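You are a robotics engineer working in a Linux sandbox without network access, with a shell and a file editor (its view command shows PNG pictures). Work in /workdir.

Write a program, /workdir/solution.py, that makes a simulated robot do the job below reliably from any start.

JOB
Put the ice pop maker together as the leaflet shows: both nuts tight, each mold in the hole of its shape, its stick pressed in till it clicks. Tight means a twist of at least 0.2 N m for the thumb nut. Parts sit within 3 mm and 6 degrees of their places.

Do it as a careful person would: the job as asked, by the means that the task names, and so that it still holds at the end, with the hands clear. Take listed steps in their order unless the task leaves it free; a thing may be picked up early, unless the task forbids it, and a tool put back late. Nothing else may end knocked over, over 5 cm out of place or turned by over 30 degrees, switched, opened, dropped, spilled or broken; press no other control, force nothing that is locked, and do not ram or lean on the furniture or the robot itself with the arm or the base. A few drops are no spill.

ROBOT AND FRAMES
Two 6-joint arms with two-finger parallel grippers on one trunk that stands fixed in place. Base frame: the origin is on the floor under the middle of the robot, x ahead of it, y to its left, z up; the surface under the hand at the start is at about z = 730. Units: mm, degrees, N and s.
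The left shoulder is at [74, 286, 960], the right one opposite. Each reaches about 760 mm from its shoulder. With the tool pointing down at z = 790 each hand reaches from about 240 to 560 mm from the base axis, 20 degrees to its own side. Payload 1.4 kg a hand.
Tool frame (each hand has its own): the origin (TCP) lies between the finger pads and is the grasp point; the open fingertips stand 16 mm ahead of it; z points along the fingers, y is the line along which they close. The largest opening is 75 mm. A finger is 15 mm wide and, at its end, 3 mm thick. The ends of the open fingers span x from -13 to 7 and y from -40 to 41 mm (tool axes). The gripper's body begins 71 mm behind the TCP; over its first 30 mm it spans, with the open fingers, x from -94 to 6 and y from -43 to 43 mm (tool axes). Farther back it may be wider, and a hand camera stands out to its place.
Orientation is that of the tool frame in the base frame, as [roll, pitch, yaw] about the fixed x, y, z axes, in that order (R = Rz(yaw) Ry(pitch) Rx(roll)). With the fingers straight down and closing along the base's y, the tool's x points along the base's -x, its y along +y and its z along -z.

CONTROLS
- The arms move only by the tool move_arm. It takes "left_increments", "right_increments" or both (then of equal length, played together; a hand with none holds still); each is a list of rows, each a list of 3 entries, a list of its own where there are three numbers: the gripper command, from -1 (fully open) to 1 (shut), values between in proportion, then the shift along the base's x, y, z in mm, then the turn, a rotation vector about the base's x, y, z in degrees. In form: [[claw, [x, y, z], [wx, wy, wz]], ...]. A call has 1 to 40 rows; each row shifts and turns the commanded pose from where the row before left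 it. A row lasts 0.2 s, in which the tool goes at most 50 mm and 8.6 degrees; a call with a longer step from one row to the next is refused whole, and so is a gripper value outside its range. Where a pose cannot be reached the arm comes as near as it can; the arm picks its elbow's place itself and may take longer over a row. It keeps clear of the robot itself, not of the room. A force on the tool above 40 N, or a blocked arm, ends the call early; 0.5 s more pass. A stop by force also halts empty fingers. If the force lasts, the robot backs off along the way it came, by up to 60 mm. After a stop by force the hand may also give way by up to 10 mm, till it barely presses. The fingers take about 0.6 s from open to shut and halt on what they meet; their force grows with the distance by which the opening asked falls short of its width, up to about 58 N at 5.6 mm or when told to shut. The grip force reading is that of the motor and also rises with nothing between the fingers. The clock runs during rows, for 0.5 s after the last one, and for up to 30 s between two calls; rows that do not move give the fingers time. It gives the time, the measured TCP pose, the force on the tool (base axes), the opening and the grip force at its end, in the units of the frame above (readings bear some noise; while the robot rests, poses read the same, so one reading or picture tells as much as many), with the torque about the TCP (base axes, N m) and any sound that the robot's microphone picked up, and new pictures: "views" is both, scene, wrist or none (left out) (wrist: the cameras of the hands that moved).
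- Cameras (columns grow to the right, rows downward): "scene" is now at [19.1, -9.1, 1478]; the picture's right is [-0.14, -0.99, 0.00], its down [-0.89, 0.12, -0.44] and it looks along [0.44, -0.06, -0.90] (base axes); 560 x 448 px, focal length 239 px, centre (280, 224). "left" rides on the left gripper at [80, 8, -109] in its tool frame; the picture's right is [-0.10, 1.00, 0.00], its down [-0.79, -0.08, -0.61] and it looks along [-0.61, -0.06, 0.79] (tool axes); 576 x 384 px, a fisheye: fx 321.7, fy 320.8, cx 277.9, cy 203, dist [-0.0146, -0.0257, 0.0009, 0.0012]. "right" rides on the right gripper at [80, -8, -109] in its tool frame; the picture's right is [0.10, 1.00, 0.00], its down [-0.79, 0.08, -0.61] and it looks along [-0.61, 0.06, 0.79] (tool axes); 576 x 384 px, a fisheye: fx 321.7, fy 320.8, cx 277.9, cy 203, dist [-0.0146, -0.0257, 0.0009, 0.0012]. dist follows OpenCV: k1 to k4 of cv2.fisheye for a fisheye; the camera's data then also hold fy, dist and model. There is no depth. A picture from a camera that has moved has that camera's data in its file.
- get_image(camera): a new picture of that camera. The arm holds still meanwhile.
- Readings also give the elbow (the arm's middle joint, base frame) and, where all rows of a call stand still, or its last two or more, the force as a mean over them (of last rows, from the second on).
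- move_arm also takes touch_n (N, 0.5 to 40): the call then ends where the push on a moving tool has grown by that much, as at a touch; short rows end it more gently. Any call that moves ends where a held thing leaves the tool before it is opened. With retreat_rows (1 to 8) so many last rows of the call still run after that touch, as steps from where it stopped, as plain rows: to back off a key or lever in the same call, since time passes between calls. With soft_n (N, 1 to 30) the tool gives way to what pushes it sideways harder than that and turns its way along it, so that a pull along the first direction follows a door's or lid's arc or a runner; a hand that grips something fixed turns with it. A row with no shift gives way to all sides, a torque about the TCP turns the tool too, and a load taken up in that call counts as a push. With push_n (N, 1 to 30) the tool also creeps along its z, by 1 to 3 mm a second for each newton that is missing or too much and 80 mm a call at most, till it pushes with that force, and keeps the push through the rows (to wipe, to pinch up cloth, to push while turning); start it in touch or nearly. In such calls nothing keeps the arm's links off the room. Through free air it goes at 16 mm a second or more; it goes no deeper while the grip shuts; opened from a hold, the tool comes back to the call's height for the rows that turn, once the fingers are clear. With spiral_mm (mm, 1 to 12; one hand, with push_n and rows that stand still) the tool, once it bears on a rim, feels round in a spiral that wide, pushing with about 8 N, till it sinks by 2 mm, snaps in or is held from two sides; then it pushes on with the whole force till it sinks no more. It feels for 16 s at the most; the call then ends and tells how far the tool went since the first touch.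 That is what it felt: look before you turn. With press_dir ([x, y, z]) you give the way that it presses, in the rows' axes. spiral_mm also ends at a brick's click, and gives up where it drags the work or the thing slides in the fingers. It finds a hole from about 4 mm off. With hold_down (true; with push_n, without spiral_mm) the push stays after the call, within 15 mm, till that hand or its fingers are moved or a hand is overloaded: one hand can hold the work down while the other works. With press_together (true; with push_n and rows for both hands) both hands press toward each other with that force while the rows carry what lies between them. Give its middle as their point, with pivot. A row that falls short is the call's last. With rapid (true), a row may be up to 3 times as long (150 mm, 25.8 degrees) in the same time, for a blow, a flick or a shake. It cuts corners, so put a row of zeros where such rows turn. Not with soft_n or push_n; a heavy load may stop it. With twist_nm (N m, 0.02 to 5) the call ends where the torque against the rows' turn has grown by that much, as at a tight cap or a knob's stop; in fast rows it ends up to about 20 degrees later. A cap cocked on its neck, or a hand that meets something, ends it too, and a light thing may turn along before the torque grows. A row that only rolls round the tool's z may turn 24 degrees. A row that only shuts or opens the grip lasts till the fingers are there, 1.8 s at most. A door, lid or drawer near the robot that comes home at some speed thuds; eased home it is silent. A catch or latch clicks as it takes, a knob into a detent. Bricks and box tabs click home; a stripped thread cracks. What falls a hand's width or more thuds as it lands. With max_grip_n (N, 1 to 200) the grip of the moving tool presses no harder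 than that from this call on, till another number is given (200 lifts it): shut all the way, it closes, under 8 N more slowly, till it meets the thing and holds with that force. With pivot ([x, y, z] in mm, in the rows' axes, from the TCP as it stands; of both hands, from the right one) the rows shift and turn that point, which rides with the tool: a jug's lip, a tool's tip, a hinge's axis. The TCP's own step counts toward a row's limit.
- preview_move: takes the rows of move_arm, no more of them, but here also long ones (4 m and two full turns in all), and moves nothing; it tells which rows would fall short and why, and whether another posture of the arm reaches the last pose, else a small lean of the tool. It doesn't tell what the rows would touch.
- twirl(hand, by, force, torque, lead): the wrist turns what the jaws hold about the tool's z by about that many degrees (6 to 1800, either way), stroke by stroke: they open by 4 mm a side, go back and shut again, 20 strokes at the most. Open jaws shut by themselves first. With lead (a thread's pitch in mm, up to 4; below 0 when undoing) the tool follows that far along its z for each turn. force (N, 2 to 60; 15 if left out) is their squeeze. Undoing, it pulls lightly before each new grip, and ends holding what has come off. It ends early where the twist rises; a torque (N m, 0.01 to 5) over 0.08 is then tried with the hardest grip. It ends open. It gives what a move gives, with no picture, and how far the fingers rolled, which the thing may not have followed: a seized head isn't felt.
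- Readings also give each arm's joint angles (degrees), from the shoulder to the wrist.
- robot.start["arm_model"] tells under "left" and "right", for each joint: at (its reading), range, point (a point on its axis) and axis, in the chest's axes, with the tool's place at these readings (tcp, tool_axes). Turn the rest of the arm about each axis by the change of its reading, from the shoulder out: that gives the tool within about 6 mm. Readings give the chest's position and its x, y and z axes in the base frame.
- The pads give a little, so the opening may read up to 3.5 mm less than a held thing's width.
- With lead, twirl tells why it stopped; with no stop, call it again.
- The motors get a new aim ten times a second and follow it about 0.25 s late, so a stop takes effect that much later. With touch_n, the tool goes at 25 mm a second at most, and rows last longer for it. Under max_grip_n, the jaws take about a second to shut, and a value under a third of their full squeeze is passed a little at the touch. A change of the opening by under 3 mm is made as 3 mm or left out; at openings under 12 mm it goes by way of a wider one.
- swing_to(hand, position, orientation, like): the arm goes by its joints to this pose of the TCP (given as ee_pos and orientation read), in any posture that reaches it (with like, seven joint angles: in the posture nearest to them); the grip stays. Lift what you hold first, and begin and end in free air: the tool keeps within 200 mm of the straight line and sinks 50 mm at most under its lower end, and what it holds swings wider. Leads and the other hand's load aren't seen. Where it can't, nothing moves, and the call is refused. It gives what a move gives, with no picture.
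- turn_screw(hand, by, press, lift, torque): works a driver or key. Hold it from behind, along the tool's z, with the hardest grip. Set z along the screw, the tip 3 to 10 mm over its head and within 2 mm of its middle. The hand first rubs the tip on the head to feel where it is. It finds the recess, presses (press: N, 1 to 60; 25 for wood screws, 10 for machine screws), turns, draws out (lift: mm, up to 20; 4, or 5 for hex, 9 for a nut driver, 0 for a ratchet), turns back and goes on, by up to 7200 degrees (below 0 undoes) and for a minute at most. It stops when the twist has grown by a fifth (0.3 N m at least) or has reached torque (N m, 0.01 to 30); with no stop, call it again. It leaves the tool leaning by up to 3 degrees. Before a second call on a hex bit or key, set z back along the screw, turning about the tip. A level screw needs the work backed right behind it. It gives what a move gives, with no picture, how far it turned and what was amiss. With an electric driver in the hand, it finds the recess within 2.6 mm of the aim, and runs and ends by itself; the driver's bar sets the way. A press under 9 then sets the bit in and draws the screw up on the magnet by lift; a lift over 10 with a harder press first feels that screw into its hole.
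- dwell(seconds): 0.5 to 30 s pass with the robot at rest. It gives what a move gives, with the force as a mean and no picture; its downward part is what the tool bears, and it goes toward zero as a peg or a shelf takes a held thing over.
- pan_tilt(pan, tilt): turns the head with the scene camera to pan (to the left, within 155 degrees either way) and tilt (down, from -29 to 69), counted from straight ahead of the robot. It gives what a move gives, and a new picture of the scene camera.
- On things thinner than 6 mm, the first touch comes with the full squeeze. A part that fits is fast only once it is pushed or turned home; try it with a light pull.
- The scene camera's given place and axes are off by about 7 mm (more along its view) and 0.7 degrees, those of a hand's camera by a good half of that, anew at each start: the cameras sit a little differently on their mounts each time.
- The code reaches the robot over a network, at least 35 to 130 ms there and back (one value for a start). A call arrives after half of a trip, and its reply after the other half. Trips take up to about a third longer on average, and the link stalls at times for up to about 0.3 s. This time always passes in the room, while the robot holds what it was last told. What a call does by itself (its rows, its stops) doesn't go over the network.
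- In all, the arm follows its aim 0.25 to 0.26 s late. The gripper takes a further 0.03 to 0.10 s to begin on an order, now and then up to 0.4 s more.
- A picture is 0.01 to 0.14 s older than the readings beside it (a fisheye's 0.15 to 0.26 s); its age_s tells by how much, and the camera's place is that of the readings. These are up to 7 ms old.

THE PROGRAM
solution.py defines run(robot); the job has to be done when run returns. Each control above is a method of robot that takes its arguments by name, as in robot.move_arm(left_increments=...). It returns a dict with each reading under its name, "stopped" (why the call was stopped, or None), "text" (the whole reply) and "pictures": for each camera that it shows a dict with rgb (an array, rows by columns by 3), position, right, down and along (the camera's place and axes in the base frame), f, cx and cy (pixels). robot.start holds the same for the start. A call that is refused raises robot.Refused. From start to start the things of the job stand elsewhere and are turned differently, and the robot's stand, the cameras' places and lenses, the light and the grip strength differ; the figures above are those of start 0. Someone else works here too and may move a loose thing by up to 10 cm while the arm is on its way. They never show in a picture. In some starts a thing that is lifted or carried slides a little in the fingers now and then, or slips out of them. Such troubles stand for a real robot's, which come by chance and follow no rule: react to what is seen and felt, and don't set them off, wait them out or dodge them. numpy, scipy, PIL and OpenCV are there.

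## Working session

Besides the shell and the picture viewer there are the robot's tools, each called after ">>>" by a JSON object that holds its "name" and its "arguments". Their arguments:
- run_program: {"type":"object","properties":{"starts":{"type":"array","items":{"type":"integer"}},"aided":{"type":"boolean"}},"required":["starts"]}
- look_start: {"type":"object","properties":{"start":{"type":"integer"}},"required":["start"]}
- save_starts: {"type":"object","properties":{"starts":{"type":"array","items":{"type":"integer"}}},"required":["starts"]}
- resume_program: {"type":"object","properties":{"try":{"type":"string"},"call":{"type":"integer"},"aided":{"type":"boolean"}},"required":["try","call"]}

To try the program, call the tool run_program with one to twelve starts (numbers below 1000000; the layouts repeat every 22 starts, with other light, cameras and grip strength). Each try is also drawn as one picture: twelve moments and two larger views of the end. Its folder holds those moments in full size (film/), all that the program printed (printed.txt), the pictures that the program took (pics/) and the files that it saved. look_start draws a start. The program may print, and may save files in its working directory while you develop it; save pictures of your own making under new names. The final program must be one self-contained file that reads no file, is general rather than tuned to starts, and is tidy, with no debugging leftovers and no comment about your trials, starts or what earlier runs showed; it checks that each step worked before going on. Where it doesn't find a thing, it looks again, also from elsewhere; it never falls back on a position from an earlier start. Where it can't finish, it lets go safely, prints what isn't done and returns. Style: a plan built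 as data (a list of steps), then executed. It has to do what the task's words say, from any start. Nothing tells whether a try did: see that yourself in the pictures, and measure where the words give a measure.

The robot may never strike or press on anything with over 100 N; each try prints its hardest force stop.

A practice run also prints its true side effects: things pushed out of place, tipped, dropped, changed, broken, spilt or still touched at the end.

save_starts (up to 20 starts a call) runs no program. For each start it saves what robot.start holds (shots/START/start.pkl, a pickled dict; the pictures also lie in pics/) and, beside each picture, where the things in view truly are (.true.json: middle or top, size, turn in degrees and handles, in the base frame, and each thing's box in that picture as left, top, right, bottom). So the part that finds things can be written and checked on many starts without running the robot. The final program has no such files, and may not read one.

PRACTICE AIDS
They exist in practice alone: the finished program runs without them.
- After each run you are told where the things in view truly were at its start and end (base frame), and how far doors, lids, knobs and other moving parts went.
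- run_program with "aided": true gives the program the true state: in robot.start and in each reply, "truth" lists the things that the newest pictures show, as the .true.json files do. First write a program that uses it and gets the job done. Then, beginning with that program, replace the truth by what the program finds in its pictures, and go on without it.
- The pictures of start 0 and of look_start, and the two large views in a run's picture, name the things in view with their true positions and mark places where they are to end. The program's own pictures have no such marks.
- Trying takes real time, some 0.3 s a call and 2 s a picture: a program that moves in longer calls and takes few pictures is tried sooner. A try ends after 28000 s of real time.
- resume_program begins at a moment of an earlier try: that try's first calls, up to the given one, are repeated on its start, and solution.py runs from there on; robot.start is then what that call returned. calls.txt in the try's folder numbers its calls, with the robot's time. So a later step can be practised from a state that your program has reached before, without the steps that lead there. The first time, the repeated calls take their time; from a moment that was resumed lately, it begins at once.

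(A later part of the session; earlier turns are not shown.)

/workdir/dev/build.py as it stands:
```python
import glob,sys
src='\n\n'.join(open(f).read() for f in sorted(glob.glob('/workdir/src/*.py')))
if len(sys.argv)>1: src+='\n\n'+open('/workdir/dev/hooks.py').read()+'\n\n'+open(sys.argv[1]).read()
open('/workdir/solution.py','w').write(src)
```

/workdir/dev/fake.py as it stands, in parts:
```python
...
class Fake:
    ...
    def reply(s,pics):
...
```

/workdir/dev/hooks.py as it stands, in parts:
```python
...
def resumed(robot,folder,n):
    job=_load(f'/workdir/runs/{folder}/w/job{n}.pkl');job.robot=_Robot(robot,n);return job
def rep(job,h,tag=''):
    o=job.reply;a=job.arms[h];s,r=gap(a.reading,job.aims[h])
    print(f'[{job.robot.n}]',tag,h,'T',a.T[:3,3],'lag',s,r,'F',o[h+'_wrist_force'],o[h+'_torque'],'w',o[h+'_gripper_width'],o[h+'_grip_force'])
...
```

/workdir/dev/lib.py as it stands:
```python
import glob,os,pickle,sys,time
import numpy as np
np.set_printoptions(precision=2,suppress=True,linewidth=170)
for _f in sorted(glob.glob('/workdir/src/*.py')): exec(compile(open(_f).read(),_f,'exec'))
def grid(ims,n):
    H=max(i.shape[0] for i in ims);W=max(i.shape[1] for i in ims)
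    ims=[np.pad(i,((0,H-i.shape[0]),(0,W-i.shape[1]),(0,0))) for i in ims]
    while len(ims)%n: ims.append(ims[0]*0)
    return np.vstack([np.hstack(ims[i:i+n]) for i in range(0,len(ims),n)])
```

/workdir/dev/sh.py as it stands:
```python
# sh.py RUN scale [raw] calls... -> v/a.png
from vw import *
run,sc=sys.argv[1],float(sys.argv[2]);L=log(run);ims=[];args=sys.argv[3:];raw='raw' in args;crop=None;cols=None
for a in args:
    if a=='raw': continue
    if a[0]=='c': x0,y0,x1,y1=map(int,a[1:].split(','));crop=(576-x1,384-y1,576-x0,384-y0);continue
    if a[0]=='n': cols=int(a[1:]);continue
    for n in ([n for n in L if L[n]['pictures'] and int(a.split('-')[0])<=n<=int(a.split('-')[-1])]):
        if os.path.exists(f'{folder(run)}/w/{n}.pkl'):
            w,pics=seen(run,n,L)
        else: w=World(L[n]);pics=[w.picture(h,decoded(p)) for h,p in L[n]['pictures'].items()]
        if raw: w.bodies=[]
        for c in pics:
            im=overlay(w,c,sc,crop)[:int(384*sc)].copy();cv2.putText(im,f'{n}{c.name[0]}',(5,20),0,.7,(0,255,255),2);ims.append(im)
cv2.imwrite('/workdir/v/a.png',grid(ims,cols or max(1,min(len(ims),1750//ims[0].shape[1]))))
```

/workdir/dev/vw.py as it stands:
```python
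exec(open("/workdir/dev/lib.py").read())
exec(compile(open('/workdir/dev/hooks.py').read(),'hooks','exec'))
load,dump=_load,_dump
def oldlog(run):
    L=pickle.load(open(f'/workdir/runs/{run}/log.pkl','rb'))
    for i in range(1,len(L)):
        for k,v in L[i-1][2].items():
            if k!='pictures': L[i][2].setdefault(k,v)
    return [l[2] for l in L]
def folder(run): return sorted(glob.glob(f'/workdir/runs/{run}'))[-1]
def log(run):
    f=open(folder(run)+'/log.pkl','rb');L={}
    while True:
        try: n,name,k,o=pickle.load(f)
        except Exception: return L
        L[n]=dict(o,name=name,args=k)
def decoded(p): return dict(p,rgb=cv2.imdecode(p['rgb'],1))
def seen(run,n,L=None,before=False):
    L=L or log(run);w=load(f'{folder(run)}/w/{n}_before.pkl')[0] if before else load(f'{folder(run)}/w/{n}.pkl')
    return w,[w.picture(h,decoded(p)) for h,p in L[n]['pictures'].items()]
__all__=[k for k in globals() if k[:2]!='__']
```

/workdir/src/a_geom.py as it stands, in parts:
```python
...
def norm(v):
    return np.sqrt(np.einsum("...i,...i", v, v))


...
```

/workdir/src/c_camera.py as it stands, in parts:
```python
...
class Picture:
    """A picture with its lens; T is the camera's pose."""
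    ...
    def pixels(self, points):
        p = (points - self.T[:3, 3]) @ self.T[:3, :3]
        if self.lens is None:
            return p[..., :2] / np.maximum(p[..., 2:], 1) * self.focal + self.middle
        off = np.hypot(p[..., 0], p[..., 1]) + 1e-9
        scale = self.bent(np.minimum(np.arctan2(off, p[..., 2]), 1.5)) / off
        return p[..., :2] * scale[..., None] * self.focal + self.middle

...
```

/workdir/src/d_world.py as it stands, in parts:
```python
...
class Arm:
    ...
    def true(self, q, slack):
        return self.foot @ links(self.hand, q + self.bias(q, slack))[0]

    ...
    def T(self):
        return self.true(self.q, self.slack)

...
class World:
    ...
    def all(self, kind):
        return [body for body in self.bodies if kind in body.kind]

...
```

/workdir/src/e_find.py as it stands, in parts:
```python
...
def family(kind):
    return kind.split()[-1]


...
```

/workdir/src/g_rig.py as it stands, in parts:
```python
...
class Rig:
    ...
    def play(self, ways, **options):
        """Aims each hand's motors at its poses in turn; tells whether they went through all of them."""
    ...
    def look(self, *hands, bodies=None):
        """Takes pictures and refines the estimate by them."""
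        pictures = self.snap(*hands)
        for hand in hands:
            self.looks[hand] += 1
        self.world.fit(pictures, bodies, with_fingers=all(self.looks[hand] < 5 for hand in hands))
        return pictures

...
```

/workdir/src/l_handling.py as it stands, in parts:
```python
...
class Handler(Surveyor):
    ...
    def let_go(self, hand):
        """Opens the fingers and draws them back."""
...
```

```bash
cd /workdir; tail -22 runs/018_start9/out.txt | cut -c1-220; cat > dev/x7.py <<'E'
def extra(job): print('     ',{k:v for k,v in job.reply.items() if k not in('text','pictures','time','head pan, tilt') and k[:4] not in('left','righ','ches','trut')},[t['centre'] for t in job.reply.get('truth',[]) if 'stick' in str(t) and t['centre'][2]>825 and abs(t['centre'][1])<220])
@guarded
def run(robot):
    job=resumed(robot,'018_start9',300);w=job.world;h='right';a=job.arms[h];b=a.load
    rep(job,h,'start')
    for f in (15,22,30,30):
        job.play({h:[job.aims[h]]*10},push_n=f,press_dir=[0,0,-1],views='wrist');rep(job,h,'push %d'%f);extra(job);print(job.reply['time'],job.reply['text'][-900:] if f==30 else '')
    job.play({h:[job.aims[h]]*3});rep(job,h,'after');extra(job)
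    job.aims[h]=a.reading
    job.let_go(h);job.look(h);extra(job)
E
python3 dev/build.py dev/x7.py
```

```text
      {'stopped': None}
== [300] t=618.0 cpu=9 done square stick
press err [5.19 2.56 0.07] [ 0.61 -0.69 -0.19] off 5.80 [301]  right T [495.54 -75.16 867.26] lag [ -2.22  -0.92 -12.58] [-0.43  0.8  -0.14] F [1.8, -0.8, 4.5] [-0.06, 0.08, 0.0] w 11.2 55.8
      {'stopped': None}
press err [ 6.48  3.01 -0.34] [ 0.7  -0.95 -0.25] off 7.16 [302]  right T [496.44 -74.86 866.84] lag [ -3.12  -1.22 -17.18] [-0.52  1.06 -0.08] F [-0.6, 0.0, 4.8] [-0.05, 0.16, 0.01] w 11.2 55.0
      {'stopped': None}
press err [ 7.22  3.65 -0.44] [ 0.89 -1.21 -0.32] off 8.11 [303]  right T [496.77 -74.51 866.71] lag [ -3.42  -1.62 -22.08] [-0.71  1.32 -0.02] F [-0.2, -0.3, 8.7] [-0.08, 0.19, 0.03] w 11.2 54.8
      {'stopped': None}
press err [ 8.75  5.1  -0.51] [ 1.58 -1.64 -0.39] off 10.15 [304]  right T [497.63 -74.1  866.53] lag [ -4.32  -1.92 -26.98] [-1.39  1.76  0.05] F [2.4, -0.9, 8.9] [-0.1, 0.23, 0.0] w 11.2 55.1
      {'stopped': None}
press err [ 8.97  5.26 -1.01] [ 1.68 -1.64 -0.5 ] off 10.43 [305]  right T [497.84 -74.09 866.03] lag [ -4.52  -1.92 -31.48] [-1.49  1.77  0.15] F [-0.1, -1.6, 11.3] [-0.14, 0.26, 0.04] w 11.2 55.2
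      {'stopped': None}
press err [ 9.01  5.41 -1.4 ] [ 1.78 -1.65 -0.7 ] off 10.56 [306]  right T [497.84 -74.08 865.62] lag [ -4.52  -1.92 -36.08] [-1.59  1.78  0.35] F [-0.2, -2.3, 12.3] [-0.14, 0.34, 0.03] w 11.2 54.7
      {'stopped': None}
press err [ 9.13  5.57 -1.49] [ 1.88 -1.66 -0.81] off 10.75 [307]  right T [497.94 -74.07 865.51] lag [ -4.62  -1.92 -40.98] [-1.69  1.78  0.45] F [0.0, -2.9, 13.8] [-0.2, 0.34, 0.02] w 11.2 54.7
      {'stopped': None}
press err [ 9.22  5.98 -1.84] [ 2.39 -1.51 -0.92] off 11.04 [308]  right T [498.24 -74.43 865.1 ] lag [ -4.92  -1.52 -45.58] [-2.19  1.63  0.55] F [-0.6, -2.1, 16.4] [-0.23, 0.44, 0.03] w 11.2 55.0
      {'stopped': None}
press err [ 9.68  6.13 -2.44] [ 2.48 -1.6  -1.08] off 11.53 [309]  right T [498.54 -74.42 864.48] lag [ -5.22  -1.52 -49.98] [-2.29  1.72  0.71] F [-1.5, -3.9, 18.8] [-0.26, 0.48, 0.12] w 11.2 55.1
      {'stopped': None}
press err [10.07  6.49 -2.51] [ 2.78 -1.78 -1.2 ] off 12.06 [310]  right T [498.65 -74.5  864.36] lag [ -5.32  -1.42 -54.88] [-2.58  1.9   0.82] F [-3.3, -4.5, 19.7] [-0.26, 0.49, 0.09] w 11.2 55.1
      {'stopped': None}
```

>>> {"name": "resume_program", "arguments": {"try": "018_start9", "call": 300, "aided": true}}

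```text
start 9: the program ran to its end; ended at 634 s after 8 calls; force stops 0; side effects: pop stick square is still touched; picture: runs/019_start9/film.png
truly, at the start (base frame, mm): freezer base middle [540.0, -65.0, 747.0], turned -90.0 degrees; end stand middle [490.0, -450.0, 782.0], turned -90.0 degrees; end stand middle [585.0, -450.0, 782.0], turned -90.0 degrees; mold plate middle [490.0, 310.0, 761.0], turned 0.0 degrees; round mold middle [400.0, 200.0, 782.0], turned 0.0 degrees; round mold middle [400.0, 138.0, 782.0], turned 0.0 degrees; square mold middle [490.0, 200.0, 782.0], turned 0.0 degrees; square mold middle [470.0, 126.0, 782.0], turned -178.0 degrees; flat mold middle [580.0, 200.0, 782.0], turned 0.0 degrees; flat mold middle [580.0, 138.0, 782.0], turned 0.0 degrees; thumb nut middle [334.0, -319.0, 744.0], turned -8.0 degrees; thumb nut middle [366.0, -272.0, 747.0], turned 84.0 degrees; round pop stick middle [490.0, -280.0, 800.0], turned -90.0 degrees; round pop stick middle [433.0, -393.0, 762.0], turned 34.0 degrees; square pop stick middle [565.0, -355.0, 800.0], turned -90.0 degrees; square pop stick middle [415.0, -280.0, 800.0], turned -90.0 degrees
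truly, at the end (base frame, mm): freezer base middle [446.0, -69.0, 747.0], turned -95.0 degrees; end stand middle [459.0, 49.0, 796.0], turned -95.0 degrees; mold plate middle [454.0, -69.0, 834.0], turned -94.0 degrees; round mold middle [401.0, 200.0, 782.0], turned 0.0 degrees; round mold middle [487.0, -138.0, 796.0], turned -55.0 degrees; square mold middle [493.0, -71.0, 796.0], turned -4.0 degrees; square mold middle [471.0, 126.0, 782.0], turned -178.0 degrees; flat mold middle [497.0, -6.0, 795.0], turned -94.0 degrees; flat mold middle [581.0, 138.0, 782.0], turned 0.0 degrees; thumb nut middle [446.0, -187.0, 837.0], turned 85.0 degrees; thumb nut middle [366.0, -272.0, 747.0], turned 84.0 degrees; round pop stick middle [490.0, -280.0, 800.0], turned -90.0 degrees; square pop stick middle [565.0, -355.0, 800.0], turned -90.0 degrees; square pop stick middle [497.0, -71.0, 832.0], turned -94.0 degrees; flat pop stick middle [565.0, -280.0, 800.0], turned -90.0 degrees; flat pop stick middle [490.0, -355.0, 800.0], turned -90.0 degrees
```

```bash
cd /workdir; cat runs/019_start9/out.txt | cut -c1-1200
```

```text
[300] start right T [493.16 -75.52 868.03] lag [ 0.18 -0.62 -8.28] [-0.05  0.27 -0.26] F [1.2, 0.0, 3.7] [0.01, 0.08, 0.0] w 11.2 55.3
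[301] push 15 right T [498.14 -73.88 865.73] lag [-4.82 -2.12 -6.18] [-1.7   1.44  0.24] F [-0.1, -1.3, 12.1] [-0.13, 0.32, 0.05] w 11.2 55.0
      {'stopped': None} [[497.0, -72.0, 834.0]]
620.6 
[302] push 22 right T [498.34 -74.4  864.75] lag [-5.02 -1.52 -5.28] [-2.78  1.75  0.82] F [-2.8, -4.9, 19.0] [-0.26, 0.49, 0.06] w 11.2 55.1
      {'stopped': None} [[498.0, -71.0, 835.0]]
623.2 
[303] push 30 right T [499.15 -74.92 863.1 ] lag [-5.82 -0.92 -3.68] [-3.68  1.64  1.42] F [-4.5, -7.3, 26.9] [-0.45, 0.69, 0.19] w 11.2 54.4
      {'stopped': None} [[498.0, -71.0, 835.0]]
625.8 time: 625.8
left_ee_pos: [186.3, 502.0, 1060.9]
left_orientation: [179.8, 13.6, -122.0]
left_wrist_force: [1.4, 0.2, 0.4]
left_mean force: [0.42, 0.42, 0.33]
left_torque: [-0.01, -0.05, -0.01]
left_gripper_width: 36.4
left_grip_force: 0.0
left_joint angles: [-57.8, -7.3, 0.0, 91.8, 81.9, 90.3, 0.2]
left_elbow: [53.0, 288.9, 1222.1]
right_ee_pos: [498.4, -73.8, 866.2]
right_orientation: [-176.4, 35.2, -93.4]
right_wrist_force: [-4.5, -7.3, 26.9]
right_mean force: [-4.29, -6.2, 25.77]
right_torque: [-0.45, 0.69, 0.19]
right_gripper_width: 11.2
right_grip_force: 54.4
right_joint angles: [21.5, 39.4, 0.0, 79.8, 40.6, 60.4, -58.6]
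right_elbow: [234.0, -230.8, 1164.0]
right joints allow a turn about the tool's z of: [180.0, -50.0]
chest position: [-0.5, -0.0, 959.9]
chest axes: [[1.0, 0.0, 0.0006], [0.0, 1.0, 0.0001], [-0.0006, -0.0001, 1.0]]
head pan, tilt: [0.0, 60.1]
[304] push 30 right T [499.07 -74.81 861.1 ] lag [-5.72 -1.02 -1.68] [-3.89  1.49  1.61] F [-4.8, -7.0, 28.8] [-0.39, 0.77, 0.13] w 11.2 54.9
      {'stopped': None} [[498.0, -71.0, 835.0]]
628.5 time: 628.5
left_ee_pos: [186.3, 502.0, 1060.9]
left_orientation: [179.8, 13.6, -122.0]
left_wrist_force: [0.1, 1.3, 0.3]
left_mean force: [0.08, 0.41, 0.19]
left_torque: [0.01, -0.01, -0.01]
left_gripper_width: 36.4
left_grip_force: 0.0
left_joint angles: [-57.8, -7.3, 0.0, 91.8, 81.9, 90.3, 0.2]
left_elbow: [53.0, 288.9, 1222.1]
right_ee_pos: [498.3, -73.7, 864.2]
right_orientation: [-176.6, 35.4, -93.7]
right_wrist_force: [-4.8, -7.0, 28.8]
right_mean force: [-5.75, -7.44, 29.15]
right_torque: [-0.39, 0.77, 0.13]
right_gripper_width: 11.2
right_grip_force: 54.9
right_joint angles: [21.5, 39.5, 0.0, 80.2, 40.1, 60.2, -58.4]
right_elbow: [235.0, -231.1, 1164.0]
right joints allow a turn about the tool's z of: [180.0, -50.0]
chest position: [-0.5, -0.0, 959.9]
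chest axes: [[1.0, 0.0, 0.0006], [0.0, 1.0, 0.0001], [-0.0006, -0.0001, 1.0]]
head pan, tilt: [0.0, 60.1]
[305] after right T [499.17 -74.8  861.1 ] lag [-5.82 -1.02 -1.68] [-3.89  1.49  1.61] F [-6.6, -7.7, 28.7] [-0.44, 0.72, 0.15] w 11.2 55.5
      {'stopped': None} [[498.0, -71.0, 835.0]]
      {'stopped': None} [[497.0, -71.0, 832.0]]
```

```bash
cd /workdir/dev; cat > t32.py <<'E'
from vw import *
for run in ('018_start9','019_start9'):
    L=log(run)
    for n in sorted(L):
        if n<293: continue
        r=L[n];T=r.get('truth') or []
        odd=[l for l in r['text'].split('\n') if not l.startswith(('time','left','right_','chest','head','right joints'))]
        print(run,n,r['name'],{k:v for k,v in r['args'].items() if 'incr' not in k},odd,[(t['name'][:12],t['centre']) for t in T if abs(t['centre'][1]+70)<20 and t['centre'][0]>430])
print(T[0])
E
python3 t32.py | cut -c1-420; python3 sh.py 019_start9 1 raw 301-308
```

```text
018_start9 293 move_arm {'views': 'wrist'} [] []
018_start9 294 move_arm {} [] []
018_start9 295 move_arm {} [] []
018_start9 296 move_arm {} [] []
018_start9 297 move_arm {} [] []
018_start9 298 move_arm {'views': 'wrist'} [] []
018_start9 299 move_arm {} [] []
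018_start9 300 move_arm {} [] []
018_start9 301 move_arm {} [] []
018_start9 302 move_arm {} [] []
018_start9 303 move_arm {} [] []
018_start9 304 move_arm {} [] []
018_start9 305 move_arm {} [] []
018_start9 306 move_arm {} [] []
018_start9 307 move_arm {} [] []
018_start9 308 move_arm {} [] []
018_start9 309 move_arm {} [] []
018_start9 310 move_arm {} [] []
018_start9 311 move_arm {} [] []
018_start9 312 move_arm {} [] []
018_start9 313 move_arm {} [] []
018_start9 314 move_arm {'views': 'wrist'} [] []
019_start9 300 start {} [] [('freezer base', [446.0, -69.0, 747.0]), ('mold plate', [447.0, -69.0, 832.0]), ('square mold', [490.0, -72.0, 797.0]), ('square pop s', [491.0, -72.0, 835.0])]
019_start9 301 move_arm {'push_n': 15, 'press_dir': [0, 0, -1], 'views': 'wrist'} [] [('freezer base', [446.0, -69.0, 747.0]), ('mold plate', [452.0, -69.0, 834.0]), ('square mold', [492.0, -72.0, 796.0]), ('square pop s', [497.0, -72.0, 834.0])]
019_start9 302 move_arm {'push_n': 22, 'press_dir': [0, 0, -1], 'views': 'wrist'} [] [('freezer base', [446.0, -69.0, 747.0]), ('mold plate', [453.0, -69.0, 834.0]), ('square mold', [492.0, -72.0, 796.0]), ('square pop s', [498.0, -71.0, 835.0])]
019_start9 303 move_arm {'push_n': 30, 'press_dir': [0, 0, -1], 'views': 'wrist'} [] [('freezer base', [446.0, -69.0, 747.0]), ('mold plate', [453.0, -69.0, 834.0]), ('square mold', [493.0, -71.0, 796.0]), ('square pop s', [498.0, -71.0, 835.0])]
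019_start9 304 move_arm {'push_n': 30, 'press_dir': [0, 0, -1], 'views': 'wrist'} [] [('freezer base', [446.0, -69.0, 747.0]), ('mold plate', [453.0, -69.0, 834.0]), ('square mold', [493.0, -71.0, 796.0]), ('square pop s', [498.0, -71.0, 835.0])]
019_start9 305 move_arm {} [] [('freezer base', [446.0, -69.0, 747.0]), ('mold plate', [453.0, -69.0, 834.0]), ('square mold', [493.0, -71.0, 796.0]), ('square pop s', [498.0, -71.0, 835.0])]
019_start9 306 move_arm {} ['heard: snap'] [('freezer base', [446.0, -69.0, 747.0]), ('mold plate', [454.0, -69.0, 834.0]), ('square mold', [493.0, -71.0, 796.0]), ('square pop s', [497.0, -71.0, 832.0])]
019_start9 307 move_arm {} [] [('freezer base', [446.0, -69.0, 747.0]), ('mold plate', [454.0, -69.0, 834.0]), ('square mold', [493.0, -71.0, 796.0]), ('square pop s', [497.0, -71.0, 832.0])]
019_start9 308 move_arm {'views': 'wrist'} [] [('freezer base', [446.0, -69.0, 747.0]), ('mold plate', [454.0, -69.0, 834.0]), ('square mold', [493.0, -71.0, 796.0]), ('square pop s', [497.0, -71.0, 832.0])]
{'name': 'freezer base', 'centre': [446.0, -69.0, 747.0], 'size': [280.0, 160.0, 35.0], 'yaw': -95.0, 'tilt': 0, 'foot_top_z': [730.0, 765.0]}
```

View /workdir/v/a.png

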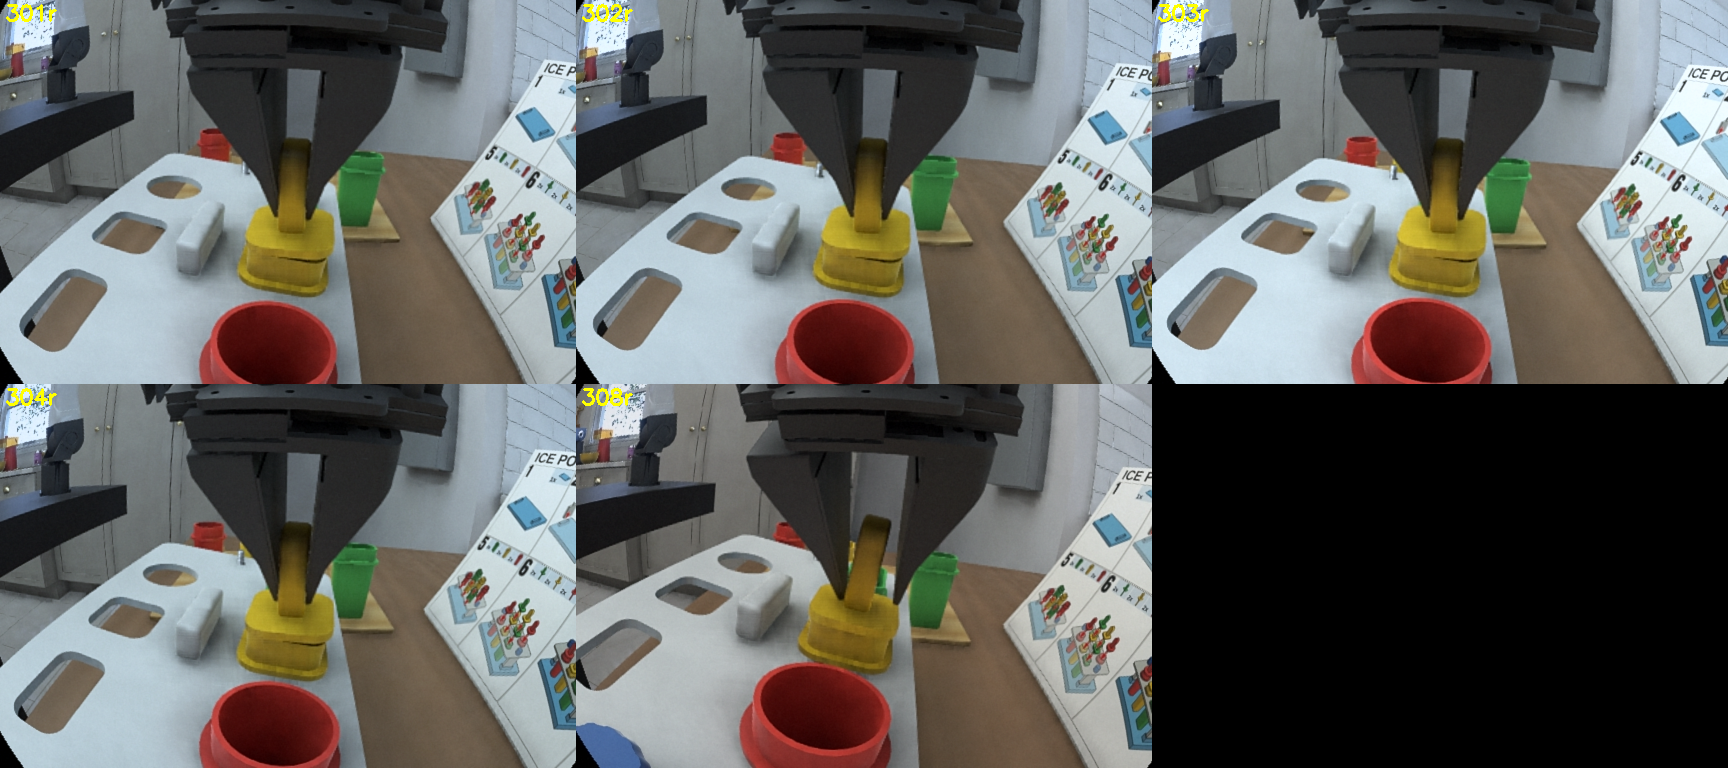

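View /workdir/runs/019_start9/film.png

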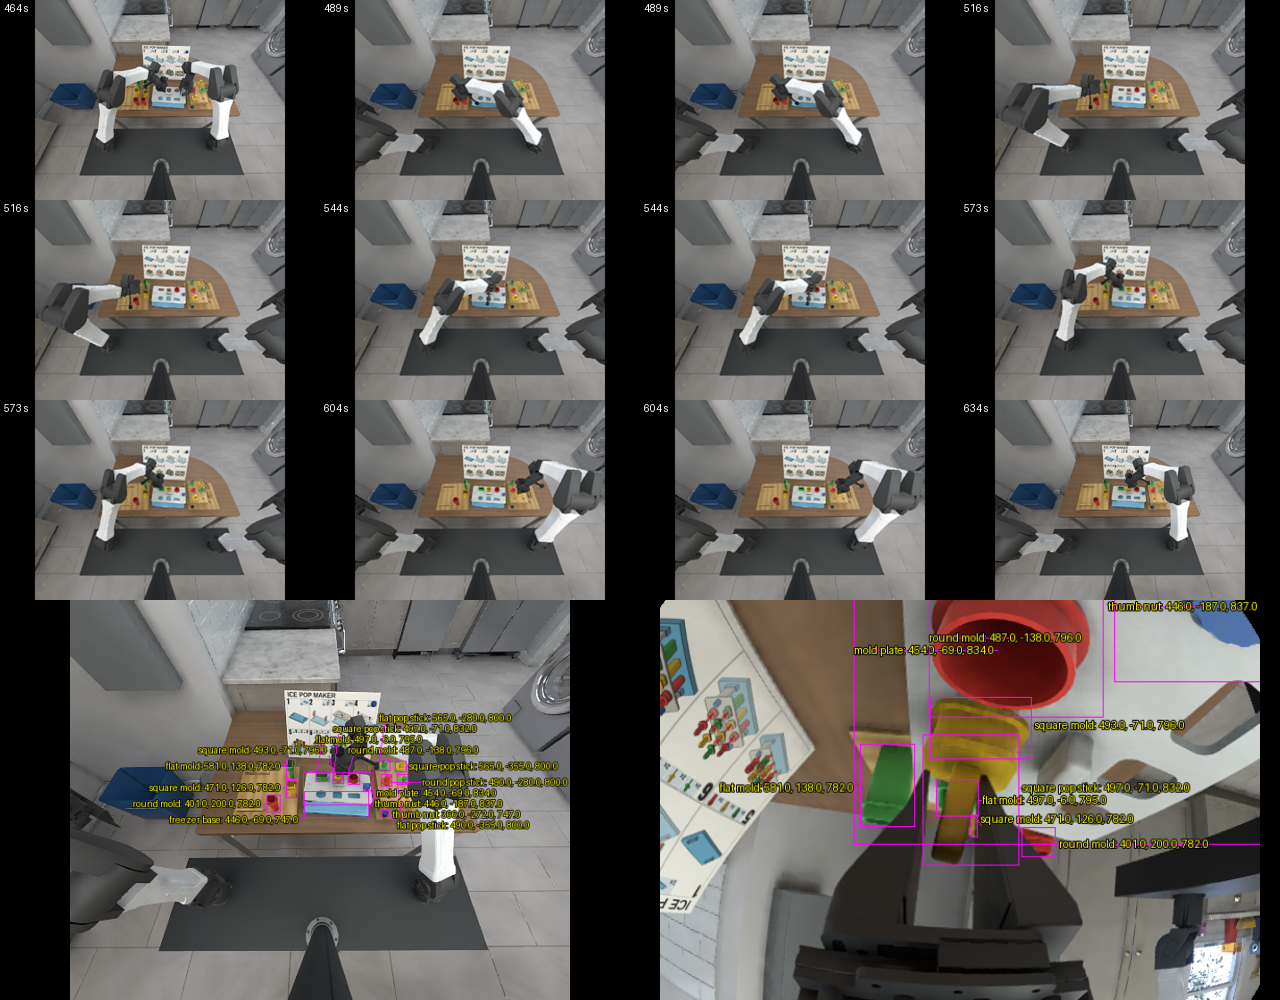

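```bash
cd /workdir
cd dev; cat > t33.py <<'E'
from vw import *
ims=[]
L=oldlog('005_start21')
import json
tr=json.load(open('/workdir/shots/21/pics/000_scene.true.json'));tr=tr if isinstance(tr,list) else tr['things']
nuts=[t for t in tr if 'nut' in t['name']];print(nuts)
c=np.array([t for t in nuts if t.get('tilt',0)>50][0]['centre']);C=[]
for i,o in enumerate(L):
    for h,p in (o.get('pictures') or {}).items():
        if h=='scene': continue
        pic=Picture(h,p);u=pic.pixels(c);d=norm(c-pic.T[:3,3])
        if 40<u[0]<536 and 40<u[1]<344 and d<420: C.append((d,i,pic,u))
for d,i,pic,u in sorted(C,key=lambda x:x[0])[:12]:
    im=cv2.getRectSubPix(pic.rgb,(90,90),tuple(map(float,u)))[::-1,::-1,::-1].astype(np.uint8);ims.append(cv2.resize(im,None,fx=3,fy=3,interpolation=cv2.INTER_CUBIC))
for run,ns in (('012_start9',range(107,140)),('015_start9',range(200,220))):
    L=log(run)
    for n in ns:
        if n in L and L[n]['pictures'] and os.path.exists(f'{folder(run)}/w/{n}.pkl'):
            w,pics=seen(run,n,L);b=w.all('nut')[0];u=pics[0].pixels(b.centre)
            ims.append(cv2.resize(cv2.getRectSubPix(pics[0].rgb,(90,90),tuple(map(float,u)))[::-1,::-1,::-1].clip(0,255).astype(np.uint8),None,fx=3,fy=3,interpolation=cv2.INTER_CUBIC))
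cv2.imwrite('/workdir/v/a.png',grid(ims[:18],6))
E
python3 t33.py
```

```text
[{'name': 'thumb nut', 'centre': [222.0, -304.0, 743.0], 'size': [27.0, 27.0, 19.0], 'yaw': -99.0, 'tilt': 87, 'foot_top_z': [729.0, 757.0], 'box': [366, 248, 378, 258]}, {'name': 'thumb nut', 'centre': [276.0, -500.0, 747.0], 'size': [27.0, 27.0, 19.0], 'yaw': 83.0, 'tilt': 0, 'foot_top_z': [738.0, 757.0], 'box': [424, 214, 437, 225]}]
```

View /workdir/v/a.png

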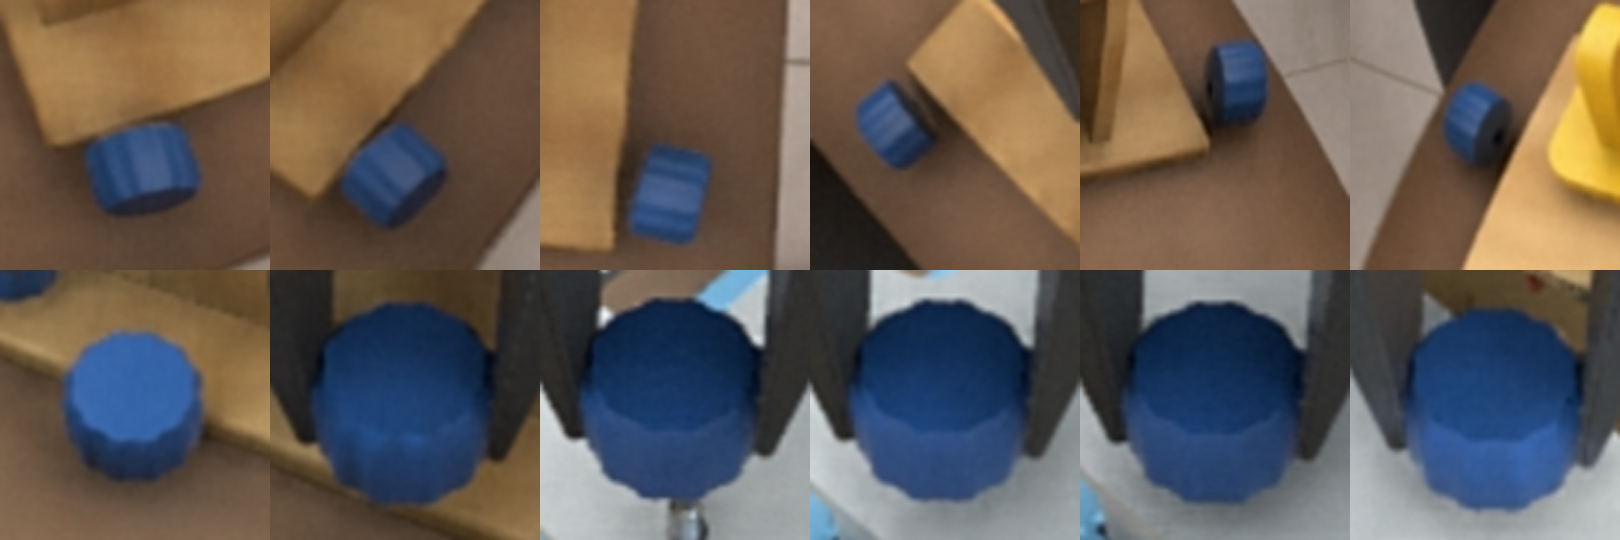

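```bash
cd /workdir; grep -v '^   ' runs/015_start9/out.txt | cut -c1-170 | tail -34; grep -v '^ *$' runs/012_start9/out.txt | cut -c1-200 | head -22; cat dev/lib.py; cat dev/t25.py | head -30
```

```text
[172] back q6 -103 right T [ 442.98 -187.55  850.5 ] lag [-0.81 -0.35  0.38] [-0.12 -0.7   0.36] F [1.1, 0.3, 0.0] [-0.02, 0.04, 0.02] w 39.5 0.1
[175] turn q6 98 right T [ 441.83 -186.73  848.08] lag [ 0.86 -0.48  0.51] [ 0.24 -0.59 -0.76] F [1.4, 1.7, 0.7] [0.0, -0.02, 0.07] w 25.5 14.6
[177] back q6 -102 right T [ 443.06 -186.61  848.87] lag [-0.93  0.46 -0.15] [-0.17 -0.53  0.24] F [0.9, 0.6, -0.5] [0.0, 0.03, 0.0] w 39.5 0.1
[180] turn q6 99 right T [ 442.71 -186.1   848.42] lag [ 0.5   0.54 -0.77] [ 0.48 -0.45 -0.5 ] F [2.6, -0.2, 1.0] [-0.05, -0.01, 0.04] w 25.9 15.1
[182] back q6 -102 right T [ 441.42 -186.93  847.76] lag [ 0.15  0.05 -0.03] [-0.04 -0.52  0.35] F [1.0, 1.2, 0.1] [0.02, 0.03, -0.03] w 39.9 0.1
[184] turn q6 99 right T [ 440.94 -185.98  847.48] lag [ 1.42  0.42 -0.19] [ 0.51 -0.22 -0.34] F [1.0, 0.6, -0.2] [-0.04, -0.02, 0.06] w 25.9 14.4
[186] back q6 -103 right T [ 444.9  -186.44  848.05] lag [-0.71 -0.24 -0.7 ] [-0.23 -0.43  0.36] F [3.3, 2.2, -1.7] [0.01, 0.06, -0.01] w 39.9 0.0
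[189] turn q6 99 right T [ 442.38 -186.78  846.32] lag [ 0.21  0.64 -0.18] [ 0.56 -0.22 -0.47] F [1.7, 1.2, -0.4] [-0.06, -0.02, 0.01] w 26.2 14.5
[191] back q6 -103 right T [ 441.27 -187.7   846.63] lag [-0.6   1.01 -0.46] [-0.23 -0.39  0.18] F [2.4, 1.4, 0.0] [0.01, 0.05, -0.02] w 40.2 0.1
[193] turn q6 98 right T [ 442.11 -185.68  846.51] lag [ 1.37  0.05 -0.77] [ 0.49 -0.45 -0.85] F [1.7, 0.0, 0.2] [0.0, -0.08, 0.06] w 26.2 14.6
[195] back q6 -102 right T [ 443.2  -186.81  846.59] lag [-0.71  0.22 -0.74] [-0.07 -0.49  0.17] F [-0.1, -0.5, 0.3] [0.0, -0.01, -0.03] w 40.2 0.1
  [199] stopped: stopped in row 15 (right hand): the torque grew by the amount asked; the commanded pose is now the measured one
[199] turn q6 0 right T [ 440.82 -183.9   845.97] lag [0. 0. 0.] [0. 0. 0.] F [-1.0, 0.2, -1.5] [-0.14, -0.02, -0.08] w 26.2 14.2
== [199] t=447.8 cpu=1 
[200] hard q6 1 right T [ 440.6  -183.83  845.7 ] lag [ 0.1 -0.3  0.3] [-0.  -0.   0.1] F [0.9, 0.4, -1.2] [-0.02, -0.01, 0.01] w 25.5 54.4
[201] fine q6 2 right T [ 439.78 -184.31  845.3 ] lag [0.4  0.01 0.84] [-0.09  0.05 -1.02] F [1.6, 0.0, -0.5] [0.13, -0.04, 0.07] w 25.5 54.6
[202] fine q6 4 right T [ 439.96 -184.16  845.09] lag [0.75 0.04 0.99] [-0.04 -0.08 -1.42] F [-2.6, -1.5, -0.7] [0.08, -0.04, 0.07] w 25.5 54.5
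[203] fine q6 7 right T [ 440.54 -184.11  845.19] lag [0.82 0.22 0.79] [ 0.09 -0.15 -1.82] F [-0.5, -0.9, 0.3] [0.13, -0.04, 0.1] w 25.5 54.2
[204] fine q6 9 right T [ 440.79 -184.36  845.24] lag [1.06 0.62 0.68] [ 0.12 -0.25 -2.02] F [-2.1, -1.3, -1.5] [0.15, -0.07, 0.13] w 25.5 54.6
[205] fine q6 12 right T [ 441.37 -184.12  845.3 ] lag [1.   0.54 0.54] [ 0.26 -0.48 -2.02] F [1.0, 0.1, -0.3] [0.13, -0.03, 0.19] w 25.5 53.9
[206] fine q6 14 right T [ 440.36 -184.28  845.22] lag [1.82 0.66 0.7 ] [ 0.38 -0.34 -2.52] F [1.5, 0.0, 0.4] [0.21, -0.06, 0.23] w 25.5 53.5
[207] fine q6 17 right T [ 440.05 -184.5   845.07] lag [2.25 0.9  0.84] [ 0.28 -0.39 -2.52] F [-1.1, -0.6, -0.6] [0.02, -0.04, 0.27] w 25.5 54.0
[208] fine q6 19 right T [ 439.9  -184.5   844.94] lag [2.48 0.97 0.99] [ 0.28 -0.33 -3.12] F [-1.4, -0.5, -0.9] [-0.02, -0.06, 0.32] w 25.5 53.7
[209] fine q6 23 right T [ 440.8  -184.69  844.88] lag [1.72 1.25 1.04] [ 0.26 -0.38 -2.32] F [-0.5, -0.5, -0.7] [0.06, -0.03, 0.27] w 25.2 52.7
[210] fine q6 25 right T [ 441.33 -184.79  844.84] lag [1.24 1.38 1.08] [ 0.29 -0.23 -2.22] F [0.3, -0.2, 0.4] [0.09, 0.0, 0.22] w 25.2 51.6
[211] fine q6 27 right T [ 441.75 -184.78  844.9 ] lag [0.96 1.39 1.03] [ 0.27 -0.27 -3.12] F [2.2, 0.7, 0.4] [0.08, -0.03, 0.31] w 24.8 50.6
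[212] fine q6 30 right T [ 441.77 -185.01  845.07] lag [1.02 1.6  0.87] [ 0.25 -0.32 -3.42] F [1.8, 0.2, -2.1] [0.05, -0.06, 0.42] w 24.8 50.7
[213] fine q6 32 right T [ 441.38 -184.94  845.03] lag [1.44 1.48 0.91] [ 0.19 -0.14 -3.62] F [1.7, 0.0, -2.4] [0.11, -0.05, 0.43] w 24.8 50.9
[214] relaxed q6 32 right T [ 441.17 -185.27  844.44] lag [ 0.4 -0.2  0.6] [ 0.09 -0.03 -0.4 ] F [-0.4, -0.1, -1.2] [-0.04, 0.01, 0.02] w 24.8 50.5
== [216] t=465.7 cpu=1 
[117] taken right T [ 332.71 -317.04  776.29] lag [1.34 0.46 1.44] [-0.28 -0.17  0.11] F [-0.3, -0.1, -1.1] [0.0, 0.03, 0.04] w 25.9 35.8
nut [ 335.7 -317.4  767. ] z[-0.35  0.02  0.94] x[ 0.91 -0.22  0.35] sup 0.66/32 (array([ 1.7 ,  0.02, -1.01]), array([-0.19,  0.46, -0.01]))
[  22.68   28.72   97.07   53.12   88.   -100.35] 17.652427014610993
== [119] t=267.1 cpu=3 hover
lined err [0.41 0.19 2.63] tilt [-0.17 -0.23] q6 -100 [122]  right T [ 440.41 -186.98  859.77] lag [ 0.22 -1.56  2.15] [-0.28 -0.32 -0.01] F [1.0, 0.6, 0.5] [0.0, 0.03, 0.02] w 25.9 35.2
seen err [ 1.15 -1.38  2.65] tilt [-0.27 -0.24] q6 -100 [123]  right T [ 441.32 -188.56  859.64] lag [ 0.22 -1.56  2.15] [-0.28 -0.32 -0.01] F [0.6, 1.1, -0.3] [0.0, 0.01, 0.0] w 25.9 36.5
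low err [ 0.85 -1.88  1.63] tilt [-0.24 -0.25] q6 -100 [124]  right T [ 441.03 -189.07  858.62] lag [ 0.02 -1.16  0.15] [-0.34 -0.24 -0.01] F [0.0, 0.8, 0.2] [-0.02, 0.01, -0.01] w 25.9 35.7
low err [ 0.7  -1.89  0.32] tilt [-0.33 -0.3 ] q6 -100 [125]  right T [ 440.84 -189.09  857.31] lag [ 0.22 -1.16 -1.55] [-0.39 -0.15 -0.01] F [1.8, -0.2, 0.1] [-0.01, 0.02, 0.01] w 25.9 36.4
low err [ 0.71 -1.74 -0.08] tilt [-0.33 -0.3 ] q6 -100 [126]  right T [ 440.85 -188.95  856.91] lag [ 0.32 -1.66 -4.15] [-0.39 -0.15 -0.11] F [0.9, 0.2, 2.2] [-0.02, 0.08, 0.02] w 25.9 35.7
low err [ 0.52 -1.68 -4.3 ] tilt [-0.5  -0.41] q6 -100 [127]  right T [ 440.61 -188.93  852.69] lag [ 0.62 -1.76 -2.95] [-0.5   0.01 -0.1 ] F [-0.4, -0.8, 1.0] [-0.01, 0.04, -0.01] w 25.9 36.2
low err [ 0.64 -1.77 -6.29] tilt [-0.41 -0.36] q6 -100 [128]  right T [ 440.75 -188.99  850.7 ] lag [ 0.42 -1.46 -3.95] [-0.44 -0.07 -0.1 ] F [0.1, 1.2, 2.8] [0.04, -0.04, 0.04] w 25.9 36.1
seen err [ 0.95 -1.28 -5.57] tilt [-0.46 -0.36] q6 -100 [129]  right T [ 441.1  -188.56  851.47] lag [ 0.42 -1.46 -3.95] [-0.44 -0.07 -0.1 ] F [-0.3, 0.9, 2.2] [0.03, -0.05, 0.0] w 25.9 36.0
== [129] t=277.7 cpu=4 on
turn err [ 0.93 -0.59 -6.32] tilt [-0.56 -0.  ] q6 -71 [130]  right T [ 441.07 -187.93  850.72] lag [ 0.28 -2.19 -3.76] [-0.29  0.2  -0.75] F [-1.8, -0.5, 0.5] [0.02, -0.03, 0.04] w 25.9 35.6
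turn err [ 1.09 -0.77 -6.44] tilt [-0.47 -0.14] q6 -43 [131]  right T [ 441.19 -188.32  850.6 ] lag [ 0.03 -1.93 -3.76] [-0.59  0.33 -0.76] F [-1.5, -0.4, -0.1] [0.04, 0.04, 0.06] w 25.9 35.4
turn err [ 1.3   0.71 -6.45] tilt [-0.22  0.15] q6 -15 [132]  right T [ 441.33 -186.86  850.59] lag [-0.26 -3.42 -3.78] [-0.32  0.32 -0.56] F [2.0, 0.0, 0.9] [0.0, 0.02, 0.05] w 25.9 35.4
turn err [ 1.85 -0.05 -6.62] tilt [0.1 0.1] q6 11 [133]  right T [ 441.81 -187.66  850.42] lag [-0.87 -2.66 -3.61] [-0.29  0.23 -0.96] F [1.0, 0.1, 1.8] [0.01, 0.0, 0.07] w 25.9 36.1
turn err [ 1.1  -0.43 -6.69] tilt [ 0.46 -0.06] q6 38 [134]  right T [ 441.   -188.02  850.35] lag [-0.2  -2.25 -3.54] [-0.24  0.03 -0.85] F [1.3, 0.8, 1.7] [-0.01, -0.03, 0.05] w 25.9 35.7
turn err [ 1.18 -0.56 -6.72] tilt [ 0.5  -0.28] q6 67 [135]  right T [ 440.99 -188.08  850.33] lag [-0.28 -2.11 -3.52] [-0.2  -0.01 -0.54] F [1.6, 0.6, 2.2] [-0.03, -0.1, 0.04] w 25.9 35.9
== [136] t=289.6 cpu=4 turned
pull err [ 1.64  0.76 -6.16] tilt [ 0.37 -0.34] q6 67 [137]  right T [ 441.51 -186.85  850.87] lag [ 0.12 -2.51  0.28] [-0.15 -0.09 -0.34] F [0.7, 0.6, -1.0] [0.04, -0.02, 0.04] w 25.9 35.8
pull err [ 1.71  0.88 -5.8 ] tilt [ 0.4  -0.38] q6 67 [138]  right T [ 441.59 -186.74  851.22] lag [ 0.42 -2.31  3.88] [-0.18 -0.23 -0.25] F [0.2, 0.4, -1.9] [0.05, -0.04, 0.04] w 25.9 36.2
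import glob,os,pickle,sys,time
import numpy as np
np.set_printoptions(precision=2,suppress=True,linewidth=170)
for _f in sorted(glob.glob('/workdir/src/*.py')): exec(compile(open(_f).read(),_f,'exec'))
def grid(ims,n):
    H=max(i.shape[0] for i in ims);W=max(i.shape[1] for i in ims)
    ims=[np.pad(i,((0,H-i.shape[0]),(0,W-i.shape[1]),(0,0))) for i in ims]
    while len(ims)%n: ims.append(ims[0]*0)
    return np.vstack([np.hstack(ims[i:i+n]) for i in range(0,len(ims),n)])
from vw import *
import json
def gauge(s,w):
    tr=json.load(open(f'/workdir/shots/{s}/pics/000_scene.true.json'))['things'];A=[];B=[]
    for t in tr:
        if t['name'] in('end stand','mold plate','flat mold'):
            k={'end stand':'stand','mold plate':'plate','flat mold':'flat mold'}[t['name']];c=np.array(t['centre']);b=min(w.all(k),key=lambda b:norm(b.centre-c));A.append(c[:2]);B.append(b.centre[:2])
    A=np.array(A);B=np.array(B);a=A-A.mean(0);b=B-B.mean(0);th=math.degrees(math.atan2((a[:,0]*b[:,1]-a[:,1]*b[:,0]).sum(),(a*b).sum()))
    R=rot(Z,th);return pose(R,np.r_[B.mean(0),0]-R@np.r_[A.mean(0),0])
def views():
  for s in (0,1,2,4,5,6,7,8,10,11):
    run=f'008_start{s}';L=log(run);W=load(glob.glob(folder(run)+'/w/job*')[0]).world;G=gauge(s,W)
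    for n in L:
        if os.path.exists(f'{folder(run)}/w/{n}.pkl'):
            w,(c,)=seen(run,n,L);W.aim(c);c.T=invert(G)@c.T
            P=block((163,),np.linspace(-420,420,60),(800,872));k=c.shows(c.pixels(P),norm(P-c.T[:3,3])).sum()
            if k>25: yield s,n,c,k
if __name__=='__main__':
    V=sorted(views(),key=lambda v:-v[3]);print([(v[0],v[1],v[3]) for v in V]);ims=[]
    for s,n,c,k in V[:6]:
        im=c.rgb[...,::-1].clip(0,255);im=(255*(im/255)**.6).astype(np.uint8).copy()
        for p in c.pixels(PLATFORM.points[:400]) : 
            if abs(p).max()<999: cv2.circle(im,tuple(p.round().astype(int).tolist()),2,(255,0,255),-1)
        ims.append(im[::-1,::-1])
    cv2.imwrite('v/a.png',grid(ims,3))
__all__=[k for k in globals() if k[:2]!='__']
```

```bash
cd /workdir/dev; cat > t34.py <<'E'
from vw import *
print([k for k in log('019_start9')[306] if k[:4] not in('left','righ')])
S=collections.defaultdict(list)
for f in glob.glob('/workdir/runs/0[01]*/w/[0-9]*.pkl'):
    if 'before' in f or '007_' in f: continue
    w=load(f)
    for b in w.bodies:
        if b.evidence>20: S[family(b.kind)].append((round(b.support,2),round(b.evidence),f.split('/')[3][:3]+f.split('/')[3][9:]+'/'+f.split('/')[-1][:-4]))
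for k,v in S.items(): print(k,len(v),np.percentile([x[0] for x in v],[5,25,50]),sorted(v)[:7])
E
python3 t34.py
```

```text
['stopped', 'text', 'time', 'chest position', 'chest axes', 'head pan, tilt', 'heard', 'truth', 'pictures', 'name', 'args']
base 139 [0.48 0.71 0.85] [(np.float64(0.37), 41, '0189/255'), (np.float64(0.43), 168, '00811/7'), (np.float64(0.46), 27, '0088/20'), (np.float64(0.46), 47, '00811/16'), (np.float64(0.46), 148, '0087/11'), (np.float64(0.47), 143, '0080/13'), (np.float64(0.48), 143, '00810/13')]
rack 141 [0.59 0.69 0.74] [(np.float64(0.18), 333, '0088/20'), (np.float64(0.21), 258, '0088/26'), (np.float64(0.22), 378, '0088/22'), (np.float64(0.23), 322, '0088/24'), (np.float64(0.24), 299, '0088/18'), (np.float64(0.24), 329, '0088/16'), (np.float64(0.51), 142, '0088/7')]
leaflet 182 [0.69 0.77 0.79] [(np.float64(0.69), 89, '0088/11'), (np.float64(0.69), 89, '0088/13'), (np.float64(0.69), 89, '0088/16'), (np.float64(0.69), 89, '0088/18'), (np.float64(0.69), 89, '0088/20'), (np.float64(0.69), 89, '0088/22'), (np.float64(0.69), 89, '0088/24')]
stand 140 [0.46 0.73 0.82] [(np.float64(0.17), 32, '0099/32'), (np.float64(0.31), 30, '0189/241'), (np.float64(0.34), 24, '0082/28'), (np.float64(0.34), 32, '0189/280'), (np.float64(0.38), 36, '00811/28'), (np.float64(0.41), 26, '0080/11'), (np.float64(0.43), 28, '0084/30')]
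board 106 [0.37 0.59 0.76] [(np.float64(0.29), 92, '0084/7'), (np.float64(0.35), 94, '0086/7'), (np.float64(0.35), 142, '0099/13'), (np.float64(0.36), 129, '0084/13'), (np.float64(0.37), 105, '0082/13'), (np.float64(0.37), 107, '0081/13'), (np.float64(0.38), 109, '0086/13')]
plate 104 [0.2  0.52 0.78] [(np.float64(0.06), 27, '0084/24'), (np.float64(0.11), 244, '0199/308'), (np.float64(0.12), 77, '0081/26'), (np.float64(0.15), 85, '0086/26'), (np.float64(0.18), 58, '0087/24'), (np.float64(0.18), 67, '0086/18'), (np.float64(0.32), 137, '0080/18')]
platform 17 [0.75 0.84 0.9 ] [(np.float64(0.73), 74, '0189/283'), (np.float64(0.76), 91, '0189/291'), (np.float64(0.84), 36, '0129/129'), (np.float64(0.84), 38, '0129/123'), (np.float64(0.84), 75, '0189/293'), (np.float64(0.87), 39, '0129/119'), (np.float64(0.88), 21, '0099/24')]
mold 177 [0.52 0.65 0.75] [(np.float64(0.07), 86, '0199/308'), (np.float64(0.09), 95, '0199/308'), (np.float64(0.37), 34, '0189/314'), (np.float64(0.45), 26, '0129/117'), (np.float64(0.46), 54, '0119/89'), (np.float64(0.47), 25, '0082/30'), (np.float64(0.47), 40, '0119/89')]
stick 222 [0.64 0.81 0.85] [(np.float64(0.15), 68, '0189/314'), (np.float64(0.21), 51, '0199/308'), (np.float64(0.38), 20, '0119/107'), (np.float64(0.42), 25, '00811/28'), (np.float64(0.59), 28, '0082/30'), (np.float64(0.6), 31, '0189/275'), (np.float64(0.62), 77, '0099/32')]
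nut 40 [0.55 0.67 0.77] [(np.float64(0.43), 30, '0129/136'), (np.float64(0.53), 30, '0129/141'), (np.float64(0.55), 32, '0129/119'), (np.float64(0.65), 31, '0129/123'), (np.float64(0.66), 32, '0129/117'), (np.float64(0.66), 44, '0109/45'), (np.float64(0.66), 46, '0129/109')]
```

```bash
cd /workdir/dev; python3 sh.py 008_start8 1 1-30
```

```text
(no output)
```

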